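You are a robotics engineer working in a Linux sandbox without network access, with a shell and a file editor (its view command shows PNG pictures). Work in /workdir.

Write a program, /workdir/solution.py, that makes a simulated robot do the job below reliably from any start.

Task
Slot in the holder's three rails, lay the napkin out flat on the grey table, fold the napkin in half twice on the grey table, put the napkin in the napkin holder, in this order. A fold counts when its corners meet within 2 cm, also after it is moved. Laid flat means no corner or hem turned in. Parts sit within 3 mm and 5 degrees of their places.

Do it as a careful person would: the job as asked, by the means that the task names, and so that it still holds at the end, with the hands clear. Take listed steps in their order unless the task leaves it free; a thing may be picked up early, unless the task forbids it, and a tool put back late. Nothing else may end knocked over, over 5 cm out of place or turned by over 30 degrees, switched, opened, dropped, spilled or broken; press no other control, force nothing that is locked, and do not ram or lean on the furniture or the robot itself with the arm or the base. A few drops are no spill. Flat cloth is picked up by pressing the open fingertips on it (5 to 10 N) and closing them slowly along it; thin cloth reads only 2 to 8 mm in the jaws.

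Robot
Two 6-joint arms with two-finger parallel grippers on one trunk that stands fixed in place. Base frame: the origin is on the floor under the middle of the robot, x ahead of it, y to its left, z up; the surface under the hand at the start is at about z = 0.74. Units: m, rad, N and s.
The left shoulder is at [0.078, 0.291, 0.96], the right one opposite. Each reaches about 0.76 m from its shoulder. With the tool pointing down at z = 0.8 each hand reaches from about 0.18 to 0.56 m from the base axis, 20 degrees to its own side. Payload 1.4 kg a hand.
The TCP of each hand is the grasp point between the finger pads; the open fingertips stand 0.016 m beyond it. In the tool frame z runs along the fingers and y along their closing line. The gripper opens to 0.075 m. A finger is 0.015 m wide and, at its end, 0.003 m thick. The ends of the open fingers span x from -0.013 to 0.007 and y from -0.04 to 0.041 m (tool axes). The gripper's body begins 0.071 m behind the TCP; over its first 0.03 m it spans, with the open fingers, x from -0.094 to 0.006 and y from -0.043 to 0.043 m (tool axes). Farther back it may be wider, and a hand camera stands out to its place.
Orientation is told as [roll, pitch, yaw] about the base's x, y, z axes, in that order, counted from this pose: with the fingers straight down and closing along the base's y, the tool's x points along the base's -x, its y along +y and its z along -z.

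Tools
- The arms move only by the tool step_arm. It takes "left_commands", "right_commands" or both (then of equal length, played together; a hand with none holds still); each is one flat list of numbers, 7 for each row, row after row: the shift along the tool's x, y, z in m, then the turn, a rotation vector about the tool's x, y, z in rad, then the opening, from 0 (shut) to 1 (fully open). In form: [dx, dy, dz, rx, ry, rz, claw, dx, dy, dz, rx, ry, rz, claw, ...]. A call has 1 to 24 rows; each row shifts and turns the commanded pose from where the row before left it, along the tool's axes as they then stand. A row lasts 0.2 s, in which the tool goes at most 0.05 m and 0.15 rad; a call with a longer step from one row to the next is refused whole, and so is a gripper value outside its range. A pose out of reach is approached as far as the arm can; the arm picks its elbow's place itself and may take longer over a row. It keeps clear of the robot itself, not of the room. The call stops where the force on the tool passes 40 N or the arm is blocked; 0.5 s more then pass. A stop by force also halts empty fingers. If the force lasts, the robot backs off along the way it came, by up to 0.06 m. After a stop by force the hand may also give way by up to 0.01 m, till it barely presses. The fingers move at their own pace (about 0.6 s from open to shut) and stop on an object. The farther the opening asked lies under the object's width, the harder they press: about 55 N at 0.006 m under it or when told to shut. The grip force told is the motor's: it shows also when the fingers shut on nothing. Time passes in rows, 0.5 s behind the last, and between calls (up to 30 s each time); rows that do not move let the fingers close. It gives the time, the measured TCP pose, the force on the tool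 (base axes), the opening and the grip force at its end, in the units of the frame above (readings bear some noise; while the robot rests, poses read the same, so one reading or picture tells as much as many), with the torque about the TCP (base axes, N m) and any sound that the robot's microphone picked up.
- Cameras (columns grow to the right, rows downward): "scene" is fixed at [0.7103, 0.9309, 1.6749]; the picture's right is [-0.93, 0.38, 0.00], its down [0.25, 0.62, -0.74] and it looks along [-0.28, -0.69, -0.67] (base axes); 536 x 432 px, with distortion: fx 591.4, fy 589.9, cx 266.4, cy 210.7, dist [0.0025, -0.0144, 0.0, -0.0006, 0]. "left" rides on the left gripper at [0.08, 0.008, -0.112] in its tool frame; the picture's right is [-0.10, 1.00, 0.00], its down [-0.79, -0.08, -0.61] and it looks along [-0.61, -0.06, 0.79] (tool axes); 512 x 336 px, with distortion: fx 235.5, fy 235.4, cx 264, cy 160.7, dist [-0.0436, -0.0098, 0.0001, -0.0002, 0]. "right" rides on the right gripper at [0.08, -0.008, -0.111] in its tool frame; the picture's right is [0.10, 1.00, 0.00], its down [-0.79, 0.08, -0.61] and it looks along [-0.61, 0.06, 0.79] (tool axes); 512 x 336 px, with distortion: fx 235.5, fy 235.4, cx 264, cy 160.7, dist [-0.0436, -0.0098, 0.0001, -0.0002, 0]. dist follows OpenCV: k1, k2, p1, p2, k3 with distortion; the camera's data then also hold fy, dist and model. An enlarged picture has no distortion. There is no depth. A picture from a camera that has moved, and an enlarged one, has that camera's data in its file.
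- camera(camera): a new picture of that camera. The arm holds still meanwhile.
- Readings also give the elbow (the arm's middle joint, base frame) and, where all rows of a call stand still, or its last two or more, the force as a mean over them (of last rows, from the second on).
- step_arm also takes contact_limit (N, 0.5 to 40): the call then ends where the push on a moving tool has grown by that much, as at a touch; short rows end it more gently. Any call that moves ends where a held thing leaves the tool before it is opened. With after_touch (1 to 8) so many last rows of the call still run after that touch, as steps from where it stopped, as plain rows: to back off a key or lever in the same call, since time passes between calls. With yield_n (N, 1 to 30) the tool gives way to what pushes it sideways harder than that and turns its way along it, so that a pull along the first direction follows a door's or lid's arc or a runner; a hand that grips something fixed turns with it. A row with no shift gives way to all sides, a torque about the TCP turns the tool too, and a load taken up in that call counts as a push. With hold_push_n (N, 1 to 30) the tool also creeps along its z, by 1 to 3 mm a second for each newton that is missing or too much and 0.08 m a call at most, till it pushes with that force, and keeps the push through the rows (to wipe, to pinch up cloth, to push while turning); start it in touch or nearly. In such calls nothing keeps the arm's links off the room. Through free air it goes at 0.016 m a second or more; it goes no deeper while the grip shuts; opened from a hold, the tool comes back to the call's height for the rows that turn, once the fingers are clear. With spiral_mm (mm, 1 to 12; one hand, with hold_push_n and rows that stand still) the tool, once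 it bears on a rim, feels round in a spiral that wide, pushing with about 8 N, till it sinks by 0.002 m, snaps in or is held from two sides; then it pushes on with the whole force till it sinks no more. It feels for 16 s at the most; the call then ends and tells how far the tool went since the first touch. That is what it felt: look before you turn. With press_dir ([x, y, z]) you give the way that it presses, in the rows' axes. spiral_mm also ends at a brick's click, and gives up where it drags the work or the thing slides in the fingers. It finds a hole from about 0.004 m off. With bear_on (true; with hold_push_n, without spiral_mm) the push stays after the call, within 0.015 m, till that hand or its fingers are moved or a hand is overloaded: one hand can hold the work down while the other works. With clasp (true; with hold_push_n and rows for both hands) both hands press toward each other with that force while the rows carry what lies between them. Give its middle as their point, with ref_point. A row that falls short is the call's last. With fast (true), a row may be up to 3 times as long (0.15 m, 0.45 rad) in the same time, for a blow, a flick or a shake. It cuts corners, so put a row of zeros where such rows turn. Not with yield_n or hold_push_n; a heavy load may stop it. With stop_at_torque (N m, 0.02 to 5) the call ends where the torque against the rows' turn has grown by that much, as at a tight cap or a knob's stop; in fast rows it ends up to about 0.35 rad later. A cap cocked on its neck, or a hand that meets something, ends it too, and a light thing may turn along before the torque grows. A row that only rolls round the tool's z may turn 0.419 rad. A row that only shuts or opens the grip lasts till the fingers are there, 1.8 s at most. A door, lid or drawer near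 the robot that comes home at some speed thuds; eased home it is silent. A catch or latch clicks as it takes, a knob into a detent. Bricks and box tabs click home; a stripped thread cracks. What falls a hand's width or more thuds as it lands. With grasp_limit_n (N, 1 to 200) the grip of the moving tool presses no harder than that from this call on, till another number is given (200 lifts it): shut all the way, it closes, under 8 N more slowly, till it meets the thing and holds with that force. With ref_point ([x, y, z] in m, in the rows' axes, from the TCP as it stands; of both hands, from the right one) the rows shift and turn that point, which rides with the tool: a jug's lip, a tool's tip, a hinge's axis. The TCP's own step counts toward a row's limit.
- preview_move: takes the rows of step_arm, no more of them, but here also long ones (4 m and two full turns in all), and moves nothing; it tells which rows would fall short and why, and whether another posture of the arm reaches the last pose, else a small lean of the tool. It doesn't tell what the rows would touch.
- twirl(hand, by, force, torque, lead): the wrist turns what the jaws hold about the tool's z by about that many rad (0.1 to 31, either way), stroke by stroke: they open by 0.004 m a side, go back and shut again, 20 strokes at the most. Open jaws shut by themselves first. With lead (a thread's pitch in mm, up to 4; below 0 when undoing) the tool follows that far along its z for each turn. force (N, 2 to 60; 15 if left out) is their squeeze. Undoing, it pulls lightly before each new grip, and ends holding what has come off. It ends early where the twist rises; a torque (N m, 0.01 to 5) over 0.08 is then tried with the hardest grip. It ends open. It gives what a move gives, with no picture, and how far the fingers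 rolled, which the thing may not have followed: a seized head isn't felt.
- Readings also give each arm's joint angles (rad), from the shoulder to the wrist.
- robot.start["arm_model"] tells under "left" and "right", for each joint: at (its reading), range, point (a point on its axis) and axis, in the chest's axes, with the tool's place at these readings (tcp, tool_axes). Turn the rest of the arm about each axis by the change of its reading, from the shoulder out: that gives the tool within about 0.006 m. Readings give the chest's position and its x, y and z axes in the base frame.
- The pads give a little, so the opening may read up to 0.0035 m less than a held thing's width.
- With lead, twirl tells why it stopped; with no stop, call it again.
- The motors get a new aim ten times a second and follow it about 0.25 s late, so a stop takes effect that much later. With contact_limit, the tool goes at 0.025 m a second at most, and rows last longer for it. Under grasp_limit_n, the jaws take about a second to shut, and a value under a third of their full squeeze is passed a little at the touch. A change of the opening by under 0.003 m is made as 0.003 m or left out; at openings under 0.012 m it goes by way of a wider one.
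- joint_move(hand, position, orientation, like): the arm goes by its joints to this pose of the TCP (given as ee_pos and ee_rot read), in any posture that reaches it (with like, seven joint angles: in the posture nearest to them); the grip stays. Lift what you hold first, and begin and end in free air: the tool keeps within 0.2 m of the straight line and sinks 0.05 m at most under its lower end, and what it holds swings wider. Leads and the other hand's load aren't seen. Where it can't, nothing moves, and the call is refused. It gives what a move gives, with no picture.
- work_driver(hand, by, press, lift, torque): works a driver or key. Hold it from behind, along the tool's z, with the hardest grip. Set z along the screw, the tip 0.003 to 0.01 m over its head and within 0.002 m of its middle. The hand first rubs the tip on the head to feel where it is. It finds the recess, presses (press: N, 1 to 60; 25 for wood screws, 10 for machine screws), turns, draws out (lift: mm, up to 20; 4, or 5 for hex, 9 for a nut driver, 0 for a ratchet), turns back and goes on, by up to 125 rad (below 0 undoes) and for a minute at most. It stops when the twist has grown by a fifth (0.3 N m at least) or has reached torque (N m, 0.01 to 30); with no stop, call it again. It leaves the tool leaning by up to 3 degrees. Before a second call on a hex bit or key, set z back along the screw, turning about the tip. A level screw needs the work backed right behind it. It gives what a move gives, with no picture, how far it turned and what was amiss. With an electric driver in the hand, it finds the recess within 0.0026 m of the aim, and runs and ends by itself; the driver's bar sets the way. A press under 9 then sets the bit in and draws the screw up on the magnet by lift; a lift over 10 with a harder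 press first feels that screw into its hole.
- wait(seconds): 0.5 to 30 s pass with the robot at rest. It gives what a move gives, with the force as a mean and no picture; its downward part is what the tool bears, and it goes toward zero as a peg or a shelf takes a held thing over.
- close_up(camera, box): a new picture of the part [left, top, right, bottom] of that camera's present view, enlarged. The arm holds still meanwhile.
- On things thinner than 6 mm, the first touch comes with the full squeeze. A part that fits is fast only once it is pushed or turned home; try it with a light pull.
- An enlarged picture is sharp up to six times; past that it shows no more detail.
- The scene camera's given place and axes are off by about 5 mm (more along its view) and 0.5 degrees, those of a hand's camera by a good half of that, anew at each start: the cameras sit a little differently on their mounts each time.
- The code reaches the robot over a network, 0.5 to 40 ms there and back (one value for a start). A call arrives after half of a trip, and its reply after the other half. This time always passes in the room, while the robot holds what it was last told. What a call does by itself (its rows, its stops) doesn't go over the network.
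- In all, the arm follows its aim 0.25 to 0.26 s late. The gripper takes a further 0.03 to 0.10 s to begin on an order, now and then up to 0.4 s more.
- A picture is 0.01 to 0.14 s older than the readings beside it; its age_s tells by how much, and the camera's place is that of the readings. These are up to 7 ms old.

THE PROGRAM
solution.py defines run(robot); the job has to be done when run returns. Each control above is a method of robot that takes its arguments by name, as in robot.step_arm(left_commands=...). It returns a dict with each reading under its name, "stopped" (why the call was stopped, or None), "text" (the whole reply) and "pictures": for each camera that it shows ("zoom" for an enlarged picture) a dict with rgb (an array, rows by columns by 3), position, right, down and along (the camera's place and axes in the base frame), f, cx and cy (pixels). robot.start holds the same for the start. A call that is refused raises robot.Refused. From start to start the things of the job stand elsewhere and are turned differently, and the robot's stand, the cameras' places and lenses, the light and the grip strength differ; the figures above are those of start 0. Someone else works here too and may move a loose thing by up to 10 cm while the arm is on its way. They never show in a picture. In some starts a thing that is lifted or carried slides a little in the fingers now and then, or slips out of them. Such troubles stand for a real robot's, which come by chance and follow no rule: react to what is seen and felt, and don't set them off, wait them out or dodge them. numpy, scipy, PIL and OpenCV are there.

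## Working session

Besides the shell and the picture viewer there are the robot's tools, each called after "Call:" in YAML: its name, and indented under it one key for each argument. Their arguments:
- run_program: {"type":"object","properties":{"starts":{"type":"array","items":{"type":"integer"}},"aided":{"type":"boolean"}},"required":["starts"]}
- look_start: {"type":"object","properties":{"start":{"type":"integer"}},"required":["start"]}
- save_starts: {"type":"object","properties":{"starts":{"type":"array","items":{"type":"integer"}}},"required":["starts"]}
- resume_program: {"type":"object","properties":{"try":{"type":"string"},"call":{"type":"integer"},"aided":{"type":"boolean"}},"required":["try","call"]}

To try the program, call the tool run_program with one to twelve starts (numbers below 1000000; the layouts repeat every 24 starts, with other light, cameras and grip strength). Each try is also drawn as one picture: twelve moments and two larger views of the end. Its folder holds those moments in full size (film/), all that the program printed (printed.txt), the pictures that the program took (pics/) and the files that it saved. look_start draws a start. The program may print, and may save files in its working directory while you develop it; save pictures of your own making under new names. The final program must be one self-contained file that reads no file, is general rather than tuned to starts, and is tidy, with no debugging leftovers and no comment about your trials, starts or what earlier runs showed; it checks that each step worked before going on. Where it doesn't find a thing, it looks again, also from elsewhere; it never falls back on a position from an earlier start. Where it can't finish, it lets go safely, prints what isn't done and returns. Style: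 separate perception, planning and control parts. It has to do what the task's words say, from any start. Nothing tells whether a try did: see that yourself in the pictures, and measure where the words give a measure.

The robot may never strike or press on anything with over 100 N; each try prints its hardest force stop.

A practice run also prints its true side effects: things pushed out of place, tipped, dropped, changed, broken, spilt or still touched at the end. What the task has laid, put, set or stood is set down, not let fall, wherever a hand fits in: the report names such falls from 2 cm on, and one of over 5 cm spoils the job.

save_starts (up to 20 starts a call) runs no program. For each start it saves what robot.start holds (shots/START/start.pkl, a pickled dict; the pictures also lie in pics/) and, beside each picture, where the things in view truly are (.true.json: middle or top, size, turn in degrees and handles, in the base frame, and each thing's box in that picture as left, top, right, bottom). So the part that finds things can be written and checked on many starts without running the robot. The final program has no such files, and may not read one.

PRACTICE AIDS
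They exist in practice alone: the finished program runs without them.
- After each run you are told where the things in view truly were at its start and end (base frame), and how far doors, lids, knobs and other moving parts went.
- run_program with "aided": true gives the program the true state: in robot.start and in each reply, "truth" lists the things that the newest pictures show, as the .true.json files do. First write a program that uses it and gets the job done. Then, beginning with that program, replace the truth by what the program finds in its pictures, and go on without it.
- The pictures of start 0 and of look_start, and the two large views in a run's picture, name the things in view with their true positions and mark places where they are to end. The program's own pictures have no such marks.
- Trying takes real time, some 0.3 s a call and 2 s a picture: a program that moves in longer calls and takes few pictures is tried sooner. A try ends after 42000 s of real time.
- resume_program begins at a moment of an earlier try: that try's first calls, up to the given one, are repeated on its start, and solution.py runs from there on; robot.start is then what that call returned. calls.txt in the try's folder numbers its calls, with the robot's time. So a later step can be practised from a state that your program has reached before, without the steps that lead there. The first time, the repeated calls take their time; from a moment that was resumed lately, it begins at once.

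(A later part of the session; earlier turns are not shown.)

```bash
cd /workdir && cat parts/p72* parts/p74*
```

```text
# =============================================================================
# The job: handling cloth
# =============================================================================

def tilted(pose, angle):
    """The pose with one finger lowered and the other raised."""
    return pose.turned(angle * unit(np.cross(pose.R[:, 1], UP)), pose @ FINGERTIP)


class ClothHands:
    """Pinches, lifts and lays the napkin."""

    PRESS = 8.0
    HOLDS = 0.0006

    def __init__(self, bench):
        self.bench, self.rig = bench, bench.rig

    def holding(self):
        return [arm for arm in self.bench.arms if arm.opening == 0 and arm.width > self.HOLDS]

    def touch_down(self, poses):
        """Lowers the fingertips from just over the table onto it. Gives the poses at the height where they stand."""
        for depth in (0.006, 0.014):
            down = {arm: Way(pose.shifted(-depth * UP)) for arm, pose in poses.items()
                    if depth < 0.01 or arm.miss[2] > -0.003}
            if down and not self.rig.move(down, speed=0.006, free=False):
                break
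        for arm in poses:
            arm.stay()
        return {arm: tip_pose(arm.tip, pose.R) for arm, pose in poses.items()}

    def rock(self, standing, on_table=()):
        """Presses the standing fingertips down, and rocks them till both bear."""
        self.rig.move(*[{arm: Way(tilted(pose, 0.01 * part), push=-self.PRESS * UP) for arm, pose in standing.items()}
                        for part in (1.0, 1.1, -1.0, -1.1, 0.0, 0.1)], speed=0.05, free=False)
        for arm in standing:
            log('  pressed', arm.name, ((arm.tip - standing[arm] @ FINGERTIP) * 1000).round(1), 'tilt %.1f' % np.degrees(arm.pose.R[2, 1]))  #DEV
            if arm in on_table:
                self.bench.calibration.add_touch(arm, TABLE_Z + 0.001)
            arm.stay()
            arm.lead[:3] = 0.0

    def pinch(self, poses, opening, on_table=(), within=np.inf):
        """Presses the open fingertips on the cloth, within so much of their places, and shuts them. Gives the arms that hold none."""
        rig = self.rig
        if not rig.move({arm: Way(pose.shifted(0.015 * UP), opening) for arm, pose in poses.items()}, speed=0.025, settle=0.002):
            self.withdraw(poses)
            return list(poses)
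        standing = self.touch_down(poses)
        slips = {arm: at_height(standing[arm].p - pose.p, 0.0) for arm, pose in poses.items()}
        log('  slips', {a.name: (s @ poses[a].R[:, 1] * 1000).round(1) for a, s in slips.items()})  #DEV
        if any(abs(slips[arm] @ pose.R[:, 1]) > within for arm, pose in poses.items()):
            rig.move({arm: Way(arm.goal.shifted(0.012 * UP)) for arm in poses}, speed=0.012)
            rig.move({arm: Way(pose.shifted(0.015 * UP - slips[arm])) for arm, pose in poses.items()}, speed=0.025, settle=0.002)
            standing = self.touch_down({arm: pose.shifted(-slips[arm]) for arm, pose in poses.items()})
            log('  slips', {a.name: ((standing[a].p - p.p) @ p.R[:, 1] * 1000).round(1) for a, p in poses.items()})  #DEV
        self.rock(standing, on_table)
        ends = {arm: arm.goal for arm in poses}
        for press in self.PRESS * np.array([0.9, 0.4, 0.1, -0.1]):
            done = rig.move({arm: Way(end, 0.0, -press * UP) for arm, end in ends.items()},
                            *[{arm: Way(push=-(press - less) * UP) for arm in poses} for less in (0.4, 0.8)],
                            speed=0.009, free=False)
            if done and all(arm.squeeze > 30 or arm.width < self.HOLDS for arm in poses):
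                break
        rig.move({arm: Way(arm.goal.shifted(0.012 * UP)) for arm in poses}, speed=0.012)
        peep(rig, 'shut', poses)  #DEV
        log('  widths', {a.name: a.width for a in poses}, opening)  #DEV
        return [arm for arm in poses if arm not in self.holding()]

    def unpinch(self, arms, opening):
        """Undoes a pinch: the fingertips press the cloth flat again as they open."""
        self.rig.move({arm: Way(arm.goal.shifted(-0.012 * UP), push=-4.0 * UP) for arm in arms},
                      {arm: Way(opening=opening, push=-4.2 * UP) for arm in arms}, speed=0.009, free=False)
        self.withdraw(arms)

    def withdraw(self, arms):
        for arm in arms:
            arm.stay()
        self.rig.move({arm: Way(arm.goal.shifted(0.015 * UP)) for arm in arms},
                      {arm: Way(backed_off(arm.goal.shifted(0.04 * UP), 0.04)) for arm in arms}, speed=0.025)

    def let_go(self, arms, opening=0.04):
        self.rig.move({arm: Way(arm.goal.shifted(0.001 * UP), opening) for arm in arms},
                      *[{arm: Way(arm.goal.shifted(rise * UP)) for arm in arms} for rise in (0.002, 0.004)], speed=0.025)
        self.withdraw(arms)

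    def put_down(self):
        """Lowers what the hands still hold to the table, and lets go of it."""
        arms = self.holding()
        if arms:
            drop = min(arm.tip[2] - TABLE_Z - 0.01 - 0.02 * abs(arm.pose.R[2, 1]) for arm in arms)
            low = {arm: arm.goal.shifted(-drop * UP) for arm in arms}
            self.rig.move({arm: Way(pose) for arm, pose in low.items()}, speed=0.015, free=False)
            self.rig.move({arm: Way(opening=0.04) for arm in arms}, {arm: Way(backed_off(arm.goal, 0.07)) for arm in arms}, speed=0.015, free=False)

    def bear_on(self, poses):
        self.rig.move({arm: Way(pose.shifted(0.015 * UP)) for arm, pose in poses.items()}, speed=0.025, settle=0.003)
        self.rock(self.touch_down(poses))

    def press_along(self, *strokes):
        """Presses the open fingertips on the cloth, and takes it along through strokes, each a list of poses for each arm.

        The hands go from one stroke to the next in turn, so that one of them always holds the cloth down."""
        for number, paths in enumerate(strokes):
            firsts = {arm: poses[0] for arm, poses in paths.items()}
            if number == 0:
                self.bench.travel({arm: hovering(pose) for arm, pose in firsts.items()}, 0.06)
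                self.bear_on(firsts)
            else:
                for arm, pose in firsts.items():
                    self.rig.move({arm: Way(arm.goal.shifted(0.025 * UP))}, {arm: Way(pose.shifted(0.03 * UP))}, speed=0.025, free=False)
                    self.bear_on({arm: pose})
            slips = {arm: arm.tip - pose @ FINGERTIP for arm, pose in firsts.items()}
            self.rig.move(*[{arm: Way(pose.shifted(slips[arm]), push=-6.0 * UP) for arm, pose in zip(paths, poses)}
                            for poses in list(zip(*paths.values()))[1:]], speed=0.012, free=False)
            if len(paths) > 1: zoom(self.rig, 'z-comb', [.37, -.13, .74], .25)  #DEV
            if len(strokes) > 1 and number == 0 and 'release' in DEV: self.withdraw(paths); self.rig.robot.wait(seconds=2); zoom(self.rig, 'z-comb-free', [.37, -.13, .74], .25)  #DEV
        self.withdraw(strokes[-1])

    def slide(self, spots, motion):
        """Slides the cloth by a motion, with one hand on one of these spots. Tells whether a hand could."""
        paths = plan_slide(self.bench.arms, spots, motion, self.bench.holder)
        log('SLIDE', paths and [(a.name, (p[0] @ FINGERTIP).round(3), (p[-1] @ FINGERTIP).round(3), round(motion.yaw, 2)) for a, p in paths.items()])  #DEV
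        if paths:
            self.bench.rest([arm for arm in self.bench.arms if arm not in paths])
            self.press_along(paths)
        return bool(paths)

    @staticmethod
    def abreast(yaws, middle, across, span, tilt=0.0):
        """The leg that holds the hands so far apart about a middle; across points to the left hand.

        tilt leans the fingers away from the robot. They lean toward each other as the span and the arms' reach need it."""
        leg = {}
        for arm, yaw in yaws.items():
            tip = middle + arm.side * span / 2 * across
            lean = np.clip(max(4 * (0.28 - span), 9 * (norm((tip - arm.chain.base)[:2]) - 0.485)), 0.0, 0.6)
            leg[arm] = Way(tip_pose(tip, rot(-tilt * across) @ tool_axes(yaw, -arm.side * lean * across)))
        return leg

    def stretch(self, yaws, middle, across, span, most):
        """Draws the hands apart till the cloth between them is taut. Gives that span."""
        left, right = self.rig.left, self.rig.right
        reached = (left.tip - right.tip) @ across
        while span < most and len(self.holding()) == 2:
            span, before = min(span + 0.015, most), reached
            self.rig.move(self.abreast(yaws, middle, across, span), speed=0.015, free=False)
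            reached = (left.tip - right.tip) @ across
            log(f'  stretch {span:.3f} reached {reached:.3f}', left.width, right.width)  #DEV
            if reached < span - 0.014 or reached < min(span - 0.006, before + 0.008):
                return reached - 0.004
        return span


class Spreader:
    """Lays the napkin out flat: takes two corners, lets it hang from them and draws it down on the table.

    The pinched hem lands turned in. It is slid over the table's edge, where it falls open, and drawn back."""

    HANG, FREE = 0.32, NAPKIN_SIDE - Grip.CREST - 0.031
    ACROSS = direction(np.pi / 2)
    ROUNDS = 60

    def __init__(self, bench):
        self.bench, self.rig, self.hands = bench, bench.rig, ClothHands(bench)
        self.shun, self.slides, self.combs, self.turns = [], 0, 0, 0

    def lay_flat(self, folded=False, anew=False):
        """Gives the napkin as a sheet, once it lies flat. folded tells that it lies in layers; anew, it is taken up in any case."""
        bench, best, stale = self.bench, 0.0, 0
        self.shun, self.combs, self.turns = [], 2, 0
        for number in range(self.ROUNDS):
            sheet = None if anew and number == 0 else bench.see_sheet(Pose(self.middle), SPREAD)
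            if sheet is not None and sheet.is_neat(SPREAD):
                checkpoint(bench, f'flat_{DEV["calls"]}'); log('FLAT')  #DEV
                return Sheet(sheet.frame, SPREAD)
            DEV['tag'] = f'survey{number}'  #DEV
            napkin = bench.find_napkin(self.middle)
            checkpoint(bench, f'round_{DEV["calls"]}')  #DEV
            share = napkin.area / NAPKIN_SIDE ** 2
            log(f'AREA {share:.2f}')  #DEV
            if self.take_out(napkin, number) or self.comb(napkin) or share > 0.85 and self.turn(sheet):
                continue
            best, stale = (share, 0) if share > best + 0.04 else (best, stale + 1)
            afresh = stale > (5 if best < 0.75 else 7)
            self.try_once(napkin, Grip.NARROW if share < 0.62 and (stale + folded) % 2 else Grip.WIDE, afresh)
            best, stale = best * (not afresh), stale - (self.slides > 0)
        raise Halt("the napkin is not laid out flat")

    def take_out(self, napkin, number):
        """Tows a napkin that lies in the holder out onto the table. Tells whether it lay there."""
        bench, arm, holder = self.bench, self.rig.left, self.bench.holder
        if np.abs(holder.inverse() @ napkin.centre)[:2].max() > BASE_HALF - 0.02:
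            return False
        spot = np.clip(holder.inverse() @ napkin.spots(direction(-2.36 + 1.2 * np.sin(2 * number)))[0], -0.065, 0.065)
        raised = pinch_pose(arm, holder @ at_height(spot, POST_TOP), heading(outward(arm, holder.p)), 0.8, holder)[0]
        log('TAKEOUT', spot, raised is not None)  #DEV
        if raised is None:
            return False
        pose = raised.shifted((BASE_TOP - POST_TOP) * UP)
        bench.rest([self.rig.right])
        bench.travel({arm: hovering(pose)}, Grip.NARROW)
        if not self.hands.pinch({arm: pose}, Grip.NARROW + 0.01 * (number % 2)):
            self.rig.go(arm, arm.goal.shifted(0.14 * UP), speed=0.02, free=False)
            self.tow(arm)
        return True

    def comb(self, napkin):
        """Opens the hem of a napkin that was just laid, or draws in what then still hangs over the edge. Tells whether it did."""
        comb, strokes = Comb(self.bench.arms, napkin, self.bench.holder), None
        if comb.spread and self.combs == 0:
            strokes = comb.push_and_pull(self.middle)
        elif comb.spread and self.combs == 1 and comb.nears.min() < comb.edge + 0.005:
            strokes = [comb.pull(self.middle)]
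        self.combs += 1
        if not strokes or not all(strokes):
            return False
        self.hands.press_along(*strokes)
        return True

    def turn(self, sheet):
        """Gives a spread sheet a quarter turn that brings a flap toward the table's edge, to be opened there. Tells whether it did.

        A flap that has been over the edge is folded upward: then the far hem is to be taken, which turns the sheet over."""
        if sheet is None:
            return False
        flaps = sheet.frame.inverse() @ sheet.ragged(SPREAD)
        far = flaps[flaps[:, 0] > -0.1]
        if abs(self.turns) == 3 or len(far) == 0 and sheet.has_size(SPREAD):
            self.shun += [(sheet.at(-1, side), 4.0) for side in (-1, 1)]
            log('FLIP')  #DEV
            return False
        way = np.sign(self.turns) or (-1 if far[:, 1].sum() < 0 else 1)
        frames = [sheet.frame, flat_pose(self.middle - 0.04 * self.ACROSS, way * np.pi / 4), flat_pose(self.middle, way * 1.65)]
        strokes = plan_turn(self.bench.arms, frames, self.bench.holder)
        log('TURN', way, bool(strokes))  #DEV
        if strokes:
            self.hands.press_along(*strokes)
            self.turns, self.combs = self.turns + way, 0
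        return bool(strokes)

    @property
    def near(self):
        """How far ahead the near hem is to lie, for the left hand to reach the far one."""
        x, y, _ = self.bench.holder.p
        return max(np.interp(y, (0.15, 0.2), (0.22, 0.245)), x - TABLE_BEFORE + 0.008)

    @property
    def middle(self):
        return self.place(self.near + NAPKIN_SIDE / 2, 0.0)

    def place(self, x, height, width=NAPKIN_SIDE):
        """The middle of a hem that lies across the table, beside the holder."""
        return np.array([x, min(self.bench.holder.p[1] - BASE_HALF - 0.04, 0.04) - max(width, NAPKIN_SIDE) / 2, TABLE_Z + height])

    def aim(self, grips):
        """Hovers over the grips and finds their tips again from close by. Tells whether the cloth is still there."""
        self.bench.travel({grip.arm: hovering(grip.pose) for grip in grips}, JAW_TRAVEL)
        DEV['tag'] = 'hover'  #DEV
        for grip in grips:
            sight = Sight(self.rig.look(grip.arm.name))
            region = np.linalg.norm(TABLE_CHART.points(TABLE_Z) - grip.point, axis=-1) < 0.06
            near = [corner for corner in sight.corners(region)
                    if norm(corner.point - grip.corner.point) < 0.04 and corner.inward @ grip.corner.inward > 0.6]
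            corner = min(near, key=lambda c: c.flaw + 50 * norm(c.point - grip.corner.point), default=None)
            if corner is not None and corner.flaw < 3.5:
                log('  re-aim', grip.arm.name, ((corner.point - grip.corner.point) * 1000).round(), f'{grip.corner.flaw:.1f} -> {corner.flaw:.1f}')  #DEV
                corner.flaw = min(corner.flaw, grip.corner.flaw)
                grip.corner = corner
            if not grip.place(sight.cloth | ~sight.known & region, self.bench.holder):
                return False
        return True

    def take(self, grips):
        """Pinches the cloth at the grips. Gives those that hold it."""
        empty = grips
        for tilt in (0.0, 0.02, -0.02):
            if not empty or not self.aim(empty):
                break
            arms = self.hands.pinch({grip.arm: tilted(grip.pose, tilt) for grip in empty}, grips[0].opening,
                                    [grip.arm for grip in empty if grip.corner.flaw < 1.8])
            empty = [grip for grip in empty if grip.arm in arms]
        return [grip for grip in grips if grip not in empty]

    def tow(self, arm):
        """Lets the napkin hang from one hand and lays it down across the table."""
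        first, last = self.place(0.42, self.HANG) + 0.1 * self.ACROSS, self.place(0.42, 0.015) - 0.2 * self.ACROSS
        if arm is self.rig.left:
            first[1], last[1] = max(last[1], -0.22), first[1] + 0.03
        yaw = np.clip(tool_yaw(arm.goal), *np.sort([-1.6 * arm.side, 0.6 * arm.side]))
        self.rig.go(arm, arm.goal.shifted(max(0.0, TABLE_Z + 0.1 - arm.tip[2]) * UP))
        self.bench.rest([self.rig.other(arm)])
        self.bench.travel({arm: carry_pose(first, yaw)})
        self.rig.go(arm, carry_pose(last, yaw), speed=0.03)
        self.hands.let_go([arm], 0.04)

    def hang(self, grips, top):
        """Lifts both grips till the hem hangs across at top, and draws it taut. Gives the hands' yaws and span."""
        rig, hands = self.rig, self.hands
        begin = {grip.arm: tool_yaw(grip.pose) for grip in grips}
        yaws = {grip.arm: begin[grip.arm] + wrap(-grip.arm.side * np.pi / 2 - heading(grip.hem)) for grip in grips}
        line, middle = rig.left.tip - rig.right.tip, at_height((rig.left.tip + rig.right.tip) / 2, TABLE_Z + 0.12)
        span = min(norm(line) - 0.005, 0.33)
        rig.move({arm: Way(arm.goal.shifted(0.08 * UP)) for arm in yaws},
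                 *[hands.abreast({arm: begin[arm] + part * (yaws[arm] - begin[arm]) for arm in yaws}, middle + part * (top - middle),
                                 direction(heading(line) + part * wrap(np.pi / 2 - heading(line))), span + part * max(0.0, 0.18 - span))
                   for part in (0.25, 0.5, 0.75, 1.0)], speed=0.03)
        span = hands.stretch(yaws, top, self.ACROSS, max(span, 0.18), 0.4)
        zoom(rig, 'z-hang', top - 0.15 * UP, 0.2); log(f'HANG span {span:.3f} yaws {np.round(list(yaws.values()), 2)}')  #DEV
        return yaws, span

    def draw_down(self, yaws, span, stations):
        """Takes both hands through stations of x, height and tilt. Tells whether they still hold the napkin."""
        if len(self.hands.holding()) == 2:
            self.rig.move(*[self.hands.abreast(yaws, self.place(x, height, span + 0.025), self.ACROSS, span, tilt)
                            for x, height, tilt in stations], speed=0.025, free=False)
        return len(self.hands.holding()) == 2

    def lay(self, grips):
        """Draws the hanging napkin down on the table, toward the robot. Tells whether both hands kept it."""
        last = max(self.bench.holder.p[0] - TABLE_BEFORE + 0.035, NEAREST_X)
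        first, tilt = last + 0.365, 0.8
        yaws, span = self.hang(grips, self.place(first - 0.08, self.HANG))
        touched = (last + self.FREE - 0.03, self.FREE - 0.015, 0.7 * tilt)
        stations = [(first, self.FREE + 0.04, tilt), (first, self.FREE + 0.02, tilt), *np.linspace(touched, (last, 0.012, -0.5), 5)]
        if not self.draw_down(yaws, span, stations):
            return False
        self.hands.let_go(list(yaws))
        return True

    def try_once(self, napkin, opening, afresh):
        """Takes the napkin up and lays it down again; afresh, by one corner alone. Slides it nearer first where that pays."""
        bench, holder = self.bench, self.bench.holder
        hems = [] if afresh else likely_hems(napkin, self.shun)
        cost, grips = choose_grips(napkin, hems, bench.arms, holder, opening)
        log('  hems', [(round(c, 1), a.point[:2].round(2).tolist(), b.point[:2].round(2).tolist()) for c, a, b in hems[:3]], round(cost, 1))  #DEV
        if hems and cost > hems[0][0] + 1.2 and self.slides < 2:
            motion = bring_within_reach(napkin, *hems[0][1:], holder)
            if self.hands.slide(napkin.spots(unit(motion @ napkin.centre - napkin.centre)), motion):
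                self.shun, self.slides = [(motion @ place, cost) for place, cost in self.shun], self.slides + 1
                return
        grips, self.slides = grips or choose_tow(napkin, bench.arms, holder, opening, self.shun), 0
        if not grips:
            raise Halt("the napkin lies out of reach")
        log('GRIPS', [(g.corner.point[:2].round(3).tolist(), round(g.corner.flaw, 1), round(float(g.cost), 2)) for g in grips], f"toward{'f' * bool(len(grips) == 2 and np.cross(grips[1].point - grips[0].point, napkin.centre - grips[0].point)[2] < 0)}{'n' * (opening < .05)}{'*' * (len(grips) == 2 and hold_hem(grips))}:{corner_ids(grips)}")  #DEV
        bench.rest([self.rig.other(grips[0].arm)] if len(grips) == 1 else [])
        held = self.take(grips)
        if len(held) < len(grips) and (not held or napkin.area > 0.4 * NAPKIN_SIDE ** 2):
            log('TAKE failed')  #DEV
            for grip in held:
                self.hands.unpinch([grip.arm], opening)
            self.shun += [(grip.corner.point, 1.5) for grip in grips if grip not in held]
            return
        self.shun, self.combs, self.turns = [], 0, 0
        if len(held) < 2 or not self.lay(held):
            for arm in self.hands.holding():
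                log('TOW')  #DEV
                self.tow(arm)
```

```bash
cd /workdir && cat parts/p78* parts/p90*
```

```text
class Folder:
    """Folds the napkin in half twice, and puts it in the holder. Each step gives the sheet that it leaves, or None."""

    RIDGE_OPENING, INSET = 0.045, 0.018

    def __init__(self, bench):
        self.bench, self.rig, self.hands = bench, bench.rig, ClothHands(bench)
        self.crease, self.holds = None, {}

    def find_corner(self, arm, sheet, corner, hover, z=TABLE_Z + 0.001):
        """The frame of one of the sheet's corners, as the camera sees it from close by. None if it is not there."""
        self.bench.travel({arm: hover}, JAW_TRAVEL)
        DEV['tag'] = 'corner'  #DEV
        points = sheet.outline_in(Sight(self.rig.look(arm.name), z))
        points = points[np.linalg.norm(points - sheet.at(*corner), axis=1) < 0.1]
        seen = sheet.fitted(points, 1e-4) if len(points) > 70 else None
        if seen: log('  corner', arm.name, corner, len(points), ((seen.at(*corner) - sheet.at(*corner)) @ sheet.frame.R * 1000).round(1), round(seen.frame.yaw - sheet.frame.yaw, 3))  #DEV
        if seen is None or np.linalg.norm((points - seen.at(*corner))[:, :2], axis=1).min() > 0.015:
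            return None
        return Pose(seen.at(*corner), seen.frame.R)

    def bring_to(self, sheet, place, slack, turn):
        """Slides the sheet to a place, if it lies farther from it than slack or is turned by more than turn."""
        for _ in range(6):
            if sheet is None or norm(sheet.frame.p - place.p) < slack and abs(wrap(sheet.frame.yaw - place.yaw)) < turn:
                return sheet
            step = flat_pose(place.p, sheet.frame.yaw + np.clip(wrap(place.yaw - sheet.frame.yaw), -1.2, 1.2))
            spots = [sheet.frame.p] + sorted((sheet.at(u, v) for u in (-0.4, 0.4) for v in (-0.4, 0.4)), key=lambda spot: norm(spot - place.p))
            if not self.hands.slide(spots, step @ sheet.frame.inverse()):
                return None
            sheet = self.bench.check_sheet(step, sheet.half)
        return None

    def find_middle(self, arm, sheet, pose):
        """Where the middle line ends on this arm's side: it looks at both corners, with the hand standing as in pose.

        The sheet's x runs across the middle line. Gives None if it sees neither corner."""
        side = np.sign((sheet.frame.inverse() @ pose.p)[1])
        seen = self.bench.look_over(arm, sheet, tool_yaw(pose), TABLE_Z + 0.002)
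        if seen is None:
            return None
        for run in (0.13, 0.1, 0.07, 0.04, 0.0):
            raised = carry_pose(pose @ FINGERTIP + (0.1 - 0.3 * run) * UP, tool_yaw(pose), np.clip(pose.R[:, 2] @ direction(tool_yaw(pose)), -0.3, 0.3))
            hovers = {end: arm.chain.solve(raised.shifted(end * run * sheet.frame.R[:, 0]))[0] for end in (-1, 1)}
            if all(arm.chain.off_stand(q) > 0.035 for q in hovers.values()):
                break
        corners = {end: self.find_corner(arm, seen, (end, side), arm.chain.forward(q)) for end, q in hovers.items()}
        found = [corner.p - end * HALF_SIDE * seen.frame.R[:, 0] for end, corner in corners.items() if corner is not None]
        return np.mean(found, axis=0) if found else None

    def lay(self, crease):
        """Lifts the pinched line and draws it down to its place. The right hand lets go of it. Tells whether the left one keeps it."""
        rig, right = self.rig, self.rig.right
        paths = [crease.path(arm) for arm in self.bench.arms]
        for speed, *parts in zip((0.02, 0.015), *paths):
            rig.move(*[dict(zip(self.bench.arms, map(Way, poses))) for poses in zip(*parts)], speed=speed)
            if len(self.hands.holding()) < 2:
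                return False
        rig.settle(self.bench.arms, 0.003)
        zoom(rig, 'z-laid', crease.end @ [0.08, 0, 0]); log('  widths', [a.width for a in self.bench.arms])  #DEV
        rig.move({right: Way(opening=0.018)}, *[{right: Way(crease.station(right, *where))} for where in
                                                ((-0.007, 0.012), (-0.025, 0.02, 0.2), (-0.02, 0.08, 0.1))], speed=0.012)
        return bool(self.hands.holding())

    def hover_over_hems(self, poses):
        """Hovers over these pinches. Gives for each arm how far the hems lie from it along the jaws, or None."""
        self.bench.travel({arm: hovering(pose) for arm, pose in poses.items()}, self.RIDGE_OPENING)
        DEV['tag'] = 'hems'  #DEV
        return {arm: hems_beside(Sight(self.rig.look(arm.name)), flat_pose(pose @ FINGERTIP - 0.02 * arm.side * LEFT, heading(pose.R[:, 1])))
                for arm, pose in poses.items()}

    def pinch_ridge(self, poses):
        """Pinches up the middle line at these poses. Tells whether both hands hold it.

        A pinch that fails may drag the cloth along, so the next one follows the hems."""
        flat, aims = self.hover_over_hems(poses), poses
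        for tilt in (0.0, 0.0, 0.015, -0.015):
            empty = self.hands.pinch({arm: tilted(pose, tilt) for arm, pose in aims.items()}, self.RIDGE_OPENING, within=0.0025)
            if not empty:
                return True
            aims = {}
            for arm, ends in self.hover_over_hems({arm: poses[arm] for arm in empty}).items():
                drawn = np.zeros(2) if ends is None or flat[arm] is None else ends - flat[arm]
                most = min(np.abs(drawn).max(), 0.025)
                log('  drawn', arm.name, (drawn * 1000).round()); napkin_truth('hems')  #DEV
                aims[arm] = poses[arm].shifted(np.clip(drawn.sum(), -most, most) * poses[arm].R[:, 1])
        for arm in self.hands.holding():
            self.hands.unpinch([arm], self.RIDGE_OPENING)
        return False

    def halve(self, sheet):
        """Pinches up the middle line, lifts that, and lays both halves down behind it."""
        bench, rig = self.bench, self.rig
        place, poses = half_place(bench.holder), {}
        for arm in bench.arms:
            inset = -self.INSET * arm.side * sheet.frame.R[:, 1]
            outside = pinch_pose(arm, sheet.at(0, arm.side) + inset, heading(inset), 0.0, bench.holder)[0]
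            bench.rest([rig.other(arm)])
            middle = None if outside is None else self.find_middle(arm, sheet, outside)
            if middle is None:
                return None
            poses[arm] = pinch_pose(arm, middle + inset, sheet.frame.yaw - np.pi / 2, 0.0, bench.holder, 0.25 - 0.05 * arm.side)[0]
        log('FOLD', {a.name: p and (p @ FINGERTIP).round(3).tolist() + [round(tool_yaw(p), 2), round(float(np.arccos(-p.R[2, 2])), 2)] for a, p in poses.items()})  #DEV
        if None in poses.values() or not self.pinch_ridge(poses):
            return None
        zoom(rig, 'z-pinched', sheet.frame.p)  #DEV
        self.crease = CreasePoses(*bench.arms, place)
        return Sheet(place, HALVED) if self.lay(self.crease) else None

    def hand_over(self, sheet, crease):
        """The left hand lays its end of the crease on a finger of the right one, which runs up to that end and takes it.

        Gives the frame of the sheet's near open corner as each arm has it, or None."""
        rig, (left, right) = self.rig, self.bench.arms
        own = Pose(sheet.at(-1, 1), sheet.frame.R)

        def under(x, back=0.0, z=0.008, opening=0.04):
            return own @ HemPoses.holding([x, HemPoses.HOLD[1] - back, z], 0.0, opening).turned(3 * (x - 0.035) * UP, [x, HemPoses.HOLD[1], z])

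        rig.go(left, crease.station(left, 0.002, 0.035, -0.4), speed=0.012, settle=0.004)
        self.bench.travel({right: under(0.085, 0.06, 0.05)}, 0.04)
        DEV['tag'] = 'before'; rig.look('right'); hem_shot(rig, {left: own}, 'before')  #DEV
        rig.go(right, under(0.08, 0.04), speed=0.02, settle=0.003)
        rig.go(right, under(0.08), speed=0.012, free=False)
        rig.move({left: Way(crease.station(left, 0.0, 0.028, -0.3))}, {left: Way(opening=0.018)},
                 *[{left: Way(crease.station(left, *where, -0.4).shifted(-out * own.R[:, 0]))} for out, *where in
                   ((0.0, -0.004, 0.028), (0.0, -0.018, 0.034), (0.03, -0.015, 0.08), (0.03, 0.06, 0.09))], speed=0.012, free=False)
        rig.go(right, under(HemPoses.HOLD[0]), speed=0.012, free=False, settle=0.004)
        DEV['tag'] = 'trace'  #DEV
        end = outer_corner(rig.look("right"), own @ Pose(-HALF_SIDE * LEFT), -1, 0.018, 0.06)
        end = -0.012 if end is None else np.clip(end[0], -0.03, 0.01)
        log('  depth right', end)  #DEV
        x = HemPoses.HOLD[0] + min(end, 0.0)
        rig.move({right: Way(under(x))}, {right: Way(under(x, opening=0.0), 0.0)}, {right: Way()}, speed=0.009, free=False)
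        self.holds[right] = np.array([x - end, 0.03, 0.0])
        corner = self.find_corner(left, sheet, (-1, 1), own @ carry_pose([0.02, -0.03, 0.08], -0.9), TABLE_Z + 0.002)
        return {left: Pose(corner.p, own.R), right: own @ Pose(end * AHEAD)} if corner is not None and self.hands.holding() else None

    def take_hem(self, frames):
        """Lifts the end of the crease, and takes the hem's corner with the left hand. Tells whether both hands hold."""
        rig, (left, right), grip = self.rig, self.bench.arms, HemPoses.GRIP

        def tracing(tip, roll=0.0, opening=JAW_TRAVEL):
            return {left: Way(frames[left] @ HemPoses.tracing(tip, roll, opening), opening)}

        def lifting(height, raised):
            return {right: Way(frames[right] @ HemPoses.holding([self.holds[right][0], HemPoses.HOLD[1] + 0.004, height], raised))}

        rig.move(tracing([-0.025, -0.05, 0.06], 0.3) | lifting(0.045, 1.0), tracing([-0.022, -0.118, 0.03], 0.4),
                 tracing([-0.02, -0.122, 0.014], 0.4), speed=0.02, settle=0.003)
        hem_shot(rig, frames, 'ready'); rig.look('left')  #DEV
        rig.move(tracing([0.03, -0.122, 0.012], 0.35), tracing([0.032, -0.085, 0.013], 0.2), tracing(grip) | lifting(0.03, 0.6), speed=0.012, free=False)
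        hem_shot(rig, frames, 'at'); rig.look('left')  #DEV
        self.holds[left] = at_height(grip, 0.0)
        rig.move(tracing(grip + 0.003 * UP, 0.0, 0.0), {left: Way()}, speed=0.009, free=False)
        hem_shot(rig, frames, 'aside')  #DEV
        return len(self.hands.holding()) == 2

    def follow(self, turn, stations, speed):
        """Takes the held hem through these stations. Tells whether both hands keep it."""
        self.rig.move(*[{arm: Way(turn.pose(arm, *station)) for arm in self.bench.arms} for station in stations], speed=speed, free=False)
        hem_shot(self.rig, turn.corners, f'at{stations[-1][1]}')  #DEV
        return len(self.hands.holding()) == 2

    def hang(self, turn):
        """Lifts the sheet by the held hem, and levels that till the sheet hangs straight. Tells whether both hands keep it."""
        right, stations = self.rig.right, HemTurn.RISE
        for _ in range(4):
            if not self.follow(turn, stations, 0.02):
                return False
            self.rig.settle(self.bench.arms, 0.003)
            low = outer_corner(self.rig.look("right"), turn.corners[right] @ Pose(-0.09 * AHEAD), -1, 0.03, 0.1)
            log('  hang', low, turn.slope)  #DEV
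            if low is None or abs(low[1]) < 0.012:
                break
            turn.slope, stations = turn.slope - 0.55 * low[1], stations[-1:]
        return True

    def turn_hem(self, frames):
        """Hangs the sheet up, lays its free half down, and brings the held half back over that.

        Each hand aims at the corner that it sees under its own. Gives the quarter's place, or None if a hand lost the hem."""
        rig, arms = self.rig, self.bench.arms
        turn = HemTurn(frames[rig.right], self.holds)
        if not self.hang(turn):
            return None
        for speed, stations, reach in HemTurn.DOWN:
            if not self.follow(turn, stations, speed):
                return None
            if reach:
                turn.aim({arm: outer_corner(rig.look(arm.name), turn.corners[arm], arm.side, 0.002, reach) for arm in arms})
        rig.settle(arms, 0.003)
        hem_shot(rig, turn.corners, 'land')  #DEV
        rig.move({arm: Way(turn.leaving(arm, 0.0, JAW_TRAVEL), JAW_TRAVEL) for arm in arms}, speed=0.009, free=False)
        rig.move({arm: Way(turn.leaving(arm, 0.06, 0.04), 0.04) for arm in arms}, speed=0.012, free=False)
        self.hands.withdraw(arms)
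        hem_shot(rig, turn.corners, 'left')  #DEV
        return turn.place

    def quarter(self, sheet):
        """Brings the near end of the halved napkin onto the far one. The quarter's x points from its last crease to its hems."""
        frames = self.hand_over(sheet, self.crease)
        place = self.turn_hem(frames) if frames and self.take_hem(frames) else None
        if place: self.bench.rest([self.rig.right]); stack_shot(self.bench, place @ [.072, -.072, .005], -1.1, 'table')  #DEV
        return place and self.bench.check_sheet(place, QUARTERED)

    def scoop(self, crease):
        """Takes a crease, whose x points into the cloth, by its faces with the left hand. Tells whether that holds it.

        One finger rests on the table like a dustpan, and the right hand slides the napkin up it. That rolls the crease over,
        so the finger runs along under it before the jaws shut."""
        rig, (left, right), inward, press = self.rig, self.bench.arms, crease.R[:, 0], -6.0 * UP

        def pan(y, z, opening=0.04, x=-0.011):
            return crease @ scoop_pose([x, y, z], 0.0, np.pi, opening)

        end = pinch_pose(right, crease @ [0.04, 0.02, 0.0], crease.yaw + np.pi, 1.1, self.bench.holder, 0.4)[0]
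        if end is None:
            return False
        begin = end.shifted(0.04 * inward)
        self.bench.travel({left: pan(0.04, 0.07, x=-0.025), right: hovering(begin)}, 0.04)
        rig.move({left: Way(pan(0.04, 0.012)), right: Way(begin.shifted(0.015 * UP), 0.06)}, speed=0.025, settle=0.003)
        self.hands.rock(self.hands.touch_down({right: begin}))
        rig.go(left, pan(0.04, -0.004), push=-4.0 * UP, speed=0.006, free=False)
        rig.go(right, right.goal.shifted(-0.05 * inward), push=press, speed=0.008, free=False)
        rig.move({left: Way(pan(0.04, 0.01)), right: Way(right.pose, push=press)}, {left: Way(pan(-0.025, 0.01))}, speed=0.009, free=False)
        DEV['tag'] = 'under'; rig.look("left"); hem_shot(rig, {left: crease}, 'under')  #DEV
        rig.move({left: Way(pan(0.0, 0.01))}, {left: Way(pan(0.0, 0.012, 0.0), 0.0)}, {left: Way()}, speed=0.009, free=False)
        log('  scooped', left.width)  #DEV
        self.hands.withdraw([right] if self.hands.holding() else [left, right])
        return bool(self.hands.holding())

    def tow_in(self, arm):
        """Draws the held crease over the right rail, and lays it down before the left one."""
        inside = self.bench.holder @ flat_pose([0.0, 0.0, BASE_TOP], -np.pi / 2)

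        def station(x, z, lean, opening=0.0):
            return {arm: Way(inside @ scoop_pose([x, -0.009, z], 0.0, np.pi, opening, lean), opening)}

        self.rig.move(station(0.2, 0.066, 0.85), speed=0.015); zoom(self.rig, 'z-tow', inside @ [.25, 0, 0])  #DEV
        self.rig.move(station(0.2, 0.066, 0.85), station(0.11, 0.066, 0.7), station(0.05, 0.06, 0.6), station(-0.04, 0.028, 0.6),
                      station(-0.052, 0.014, 0.55), speed=0.015, settle=0.003)
        zoom(self.rig, 'z-laid', inside.p)  #DEV
        self.rig.move(station(-0.068, 0.014, 0.3, 0.03), station(-0.085, 0.028, 0.1, 0.04), station(-0.085, 0.08, 0.1, 0.04), speed=0.012, free=False)

    def check_inside(self, arm):
        """The quarter as this arm's camera shows it, if it lies neatly between the rails; else None."""
        stack_shot(self.bench, self.bench.holder @ [-.072, -.072, .013], 0.3, 'holder')  #DEV
        view, holder = self.bench.look_at_holder(arm)
        inside = holder @ Pose(BASE_TOP * UP)
        DEV['tag'] = 'z-inside'  #DEV
        sheet = self.bench.sheet_in(self.rig.zoom(inside.p, BASE_HALF + 0.03, arm.name, view), inside, QUARTERED)
        zoom(self.rig, 'z-inside', inside.p, .15)  #DEV
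        return sheet if sheet is not None and sheet.is_neat(QUARTERED) and np.abs(inside.inverse() @ sheet.frame.p)[:2].max() < 0.03 else None

    def put_in_holder(self, sheet):
        """Turns the quarter's last crease to the holder, scoops it up and draws it in."""
        bench, arm = self.bench, self.rig.left
        for _ in range(4):
            bench.look_at_holder(arm)
            beside = flat_pose(bench.holder @ [-0.015, -0.35, 0.0], bench.holder.yaw - 1.5)
            sheet = self.bring_to(sheet, beside, 0.03, 0.15)
            if sheet is None:
                return None
            seen = bench.look_over(arm, sheet, -0.7, TABLE_Z + 0.008)
            if seen is not None and self.scoop(flat_pose(seen.at(-1, 0), seen.frame.yaw)):
                self.tow_in(arm)
                return self.check_inside(arm)
            sheet = bench.check_sheet(sheet.frame, QUARTERED)
        return None


# =============================================================================
# The job: from start to end
# =============================================================================

def stow_napkin(bench):
    """Lays the napkin flat, folds it twice and puts it in the holder. Starts over where a step goes wrong."""
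    spreader, folder, misses = Spreader(bench), Folder(bench), 0
    for attempt in range(8):
        sheet = folder.halve(spreader.lay_flat(folded=attempt > 0, anew=misses == 2))
        misses = 0 if sheet else misses % 2 + 1
        log('FOLD1', bool(sheet)); sheet and checkpoint(bench, f'half_{DEV["calls"]}')  #DEV
        sheet = sheet and folder.quarter(sheet)
        if not misses: log('FOLD2', bool(sheet)); checkpoint(bench, f'quarter_{DEV["calls"]}', frame=sheet and (sheet.frame.p, sheet.frame.R))  #DEV
        if sheet and folder.put_in_holder(sheet):
            return
        if sheet: log('PUT False')  #DEV
        folder.hands.put_down()
    raise Halt("the napkin does not lie folded in the holder")


def stand_clear(bench):
    """Lowers what a hand still holds to the table, lets go of it, and takes both hands out of the way."""
    ClothHands(bench).put_down()
    bench.rest(bench.arms)


def run(robot):
    robot = Counted(robot); DEV['limit'] = 2100; DEV['truth'] = robot.start.get('truth')  #DEV
    bench = Bench(robot)
    try:
        bench.find_holder()
        fitter = RailFitter(bench)
        fitter.fit_all()
        checkpoint(bench, 'rails')  #DEV
        stow_napkin(bench)
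        if fitter.inspect():
            raise Halt("a rail no longer shows in its slot")
        log('DONE')  #DEV
    except KeyboardInterrupt: return log('watchdog')  #DEV
    except (Halt, robot.Refused) as trouble:
        log('HALT', trouble)  #DEV
        print(f"Not done: {trouble}.")
    else:
        print("Done: the rails are slotted in and the folded napkin lies in the holder.")
    stand_clear(bench)
```

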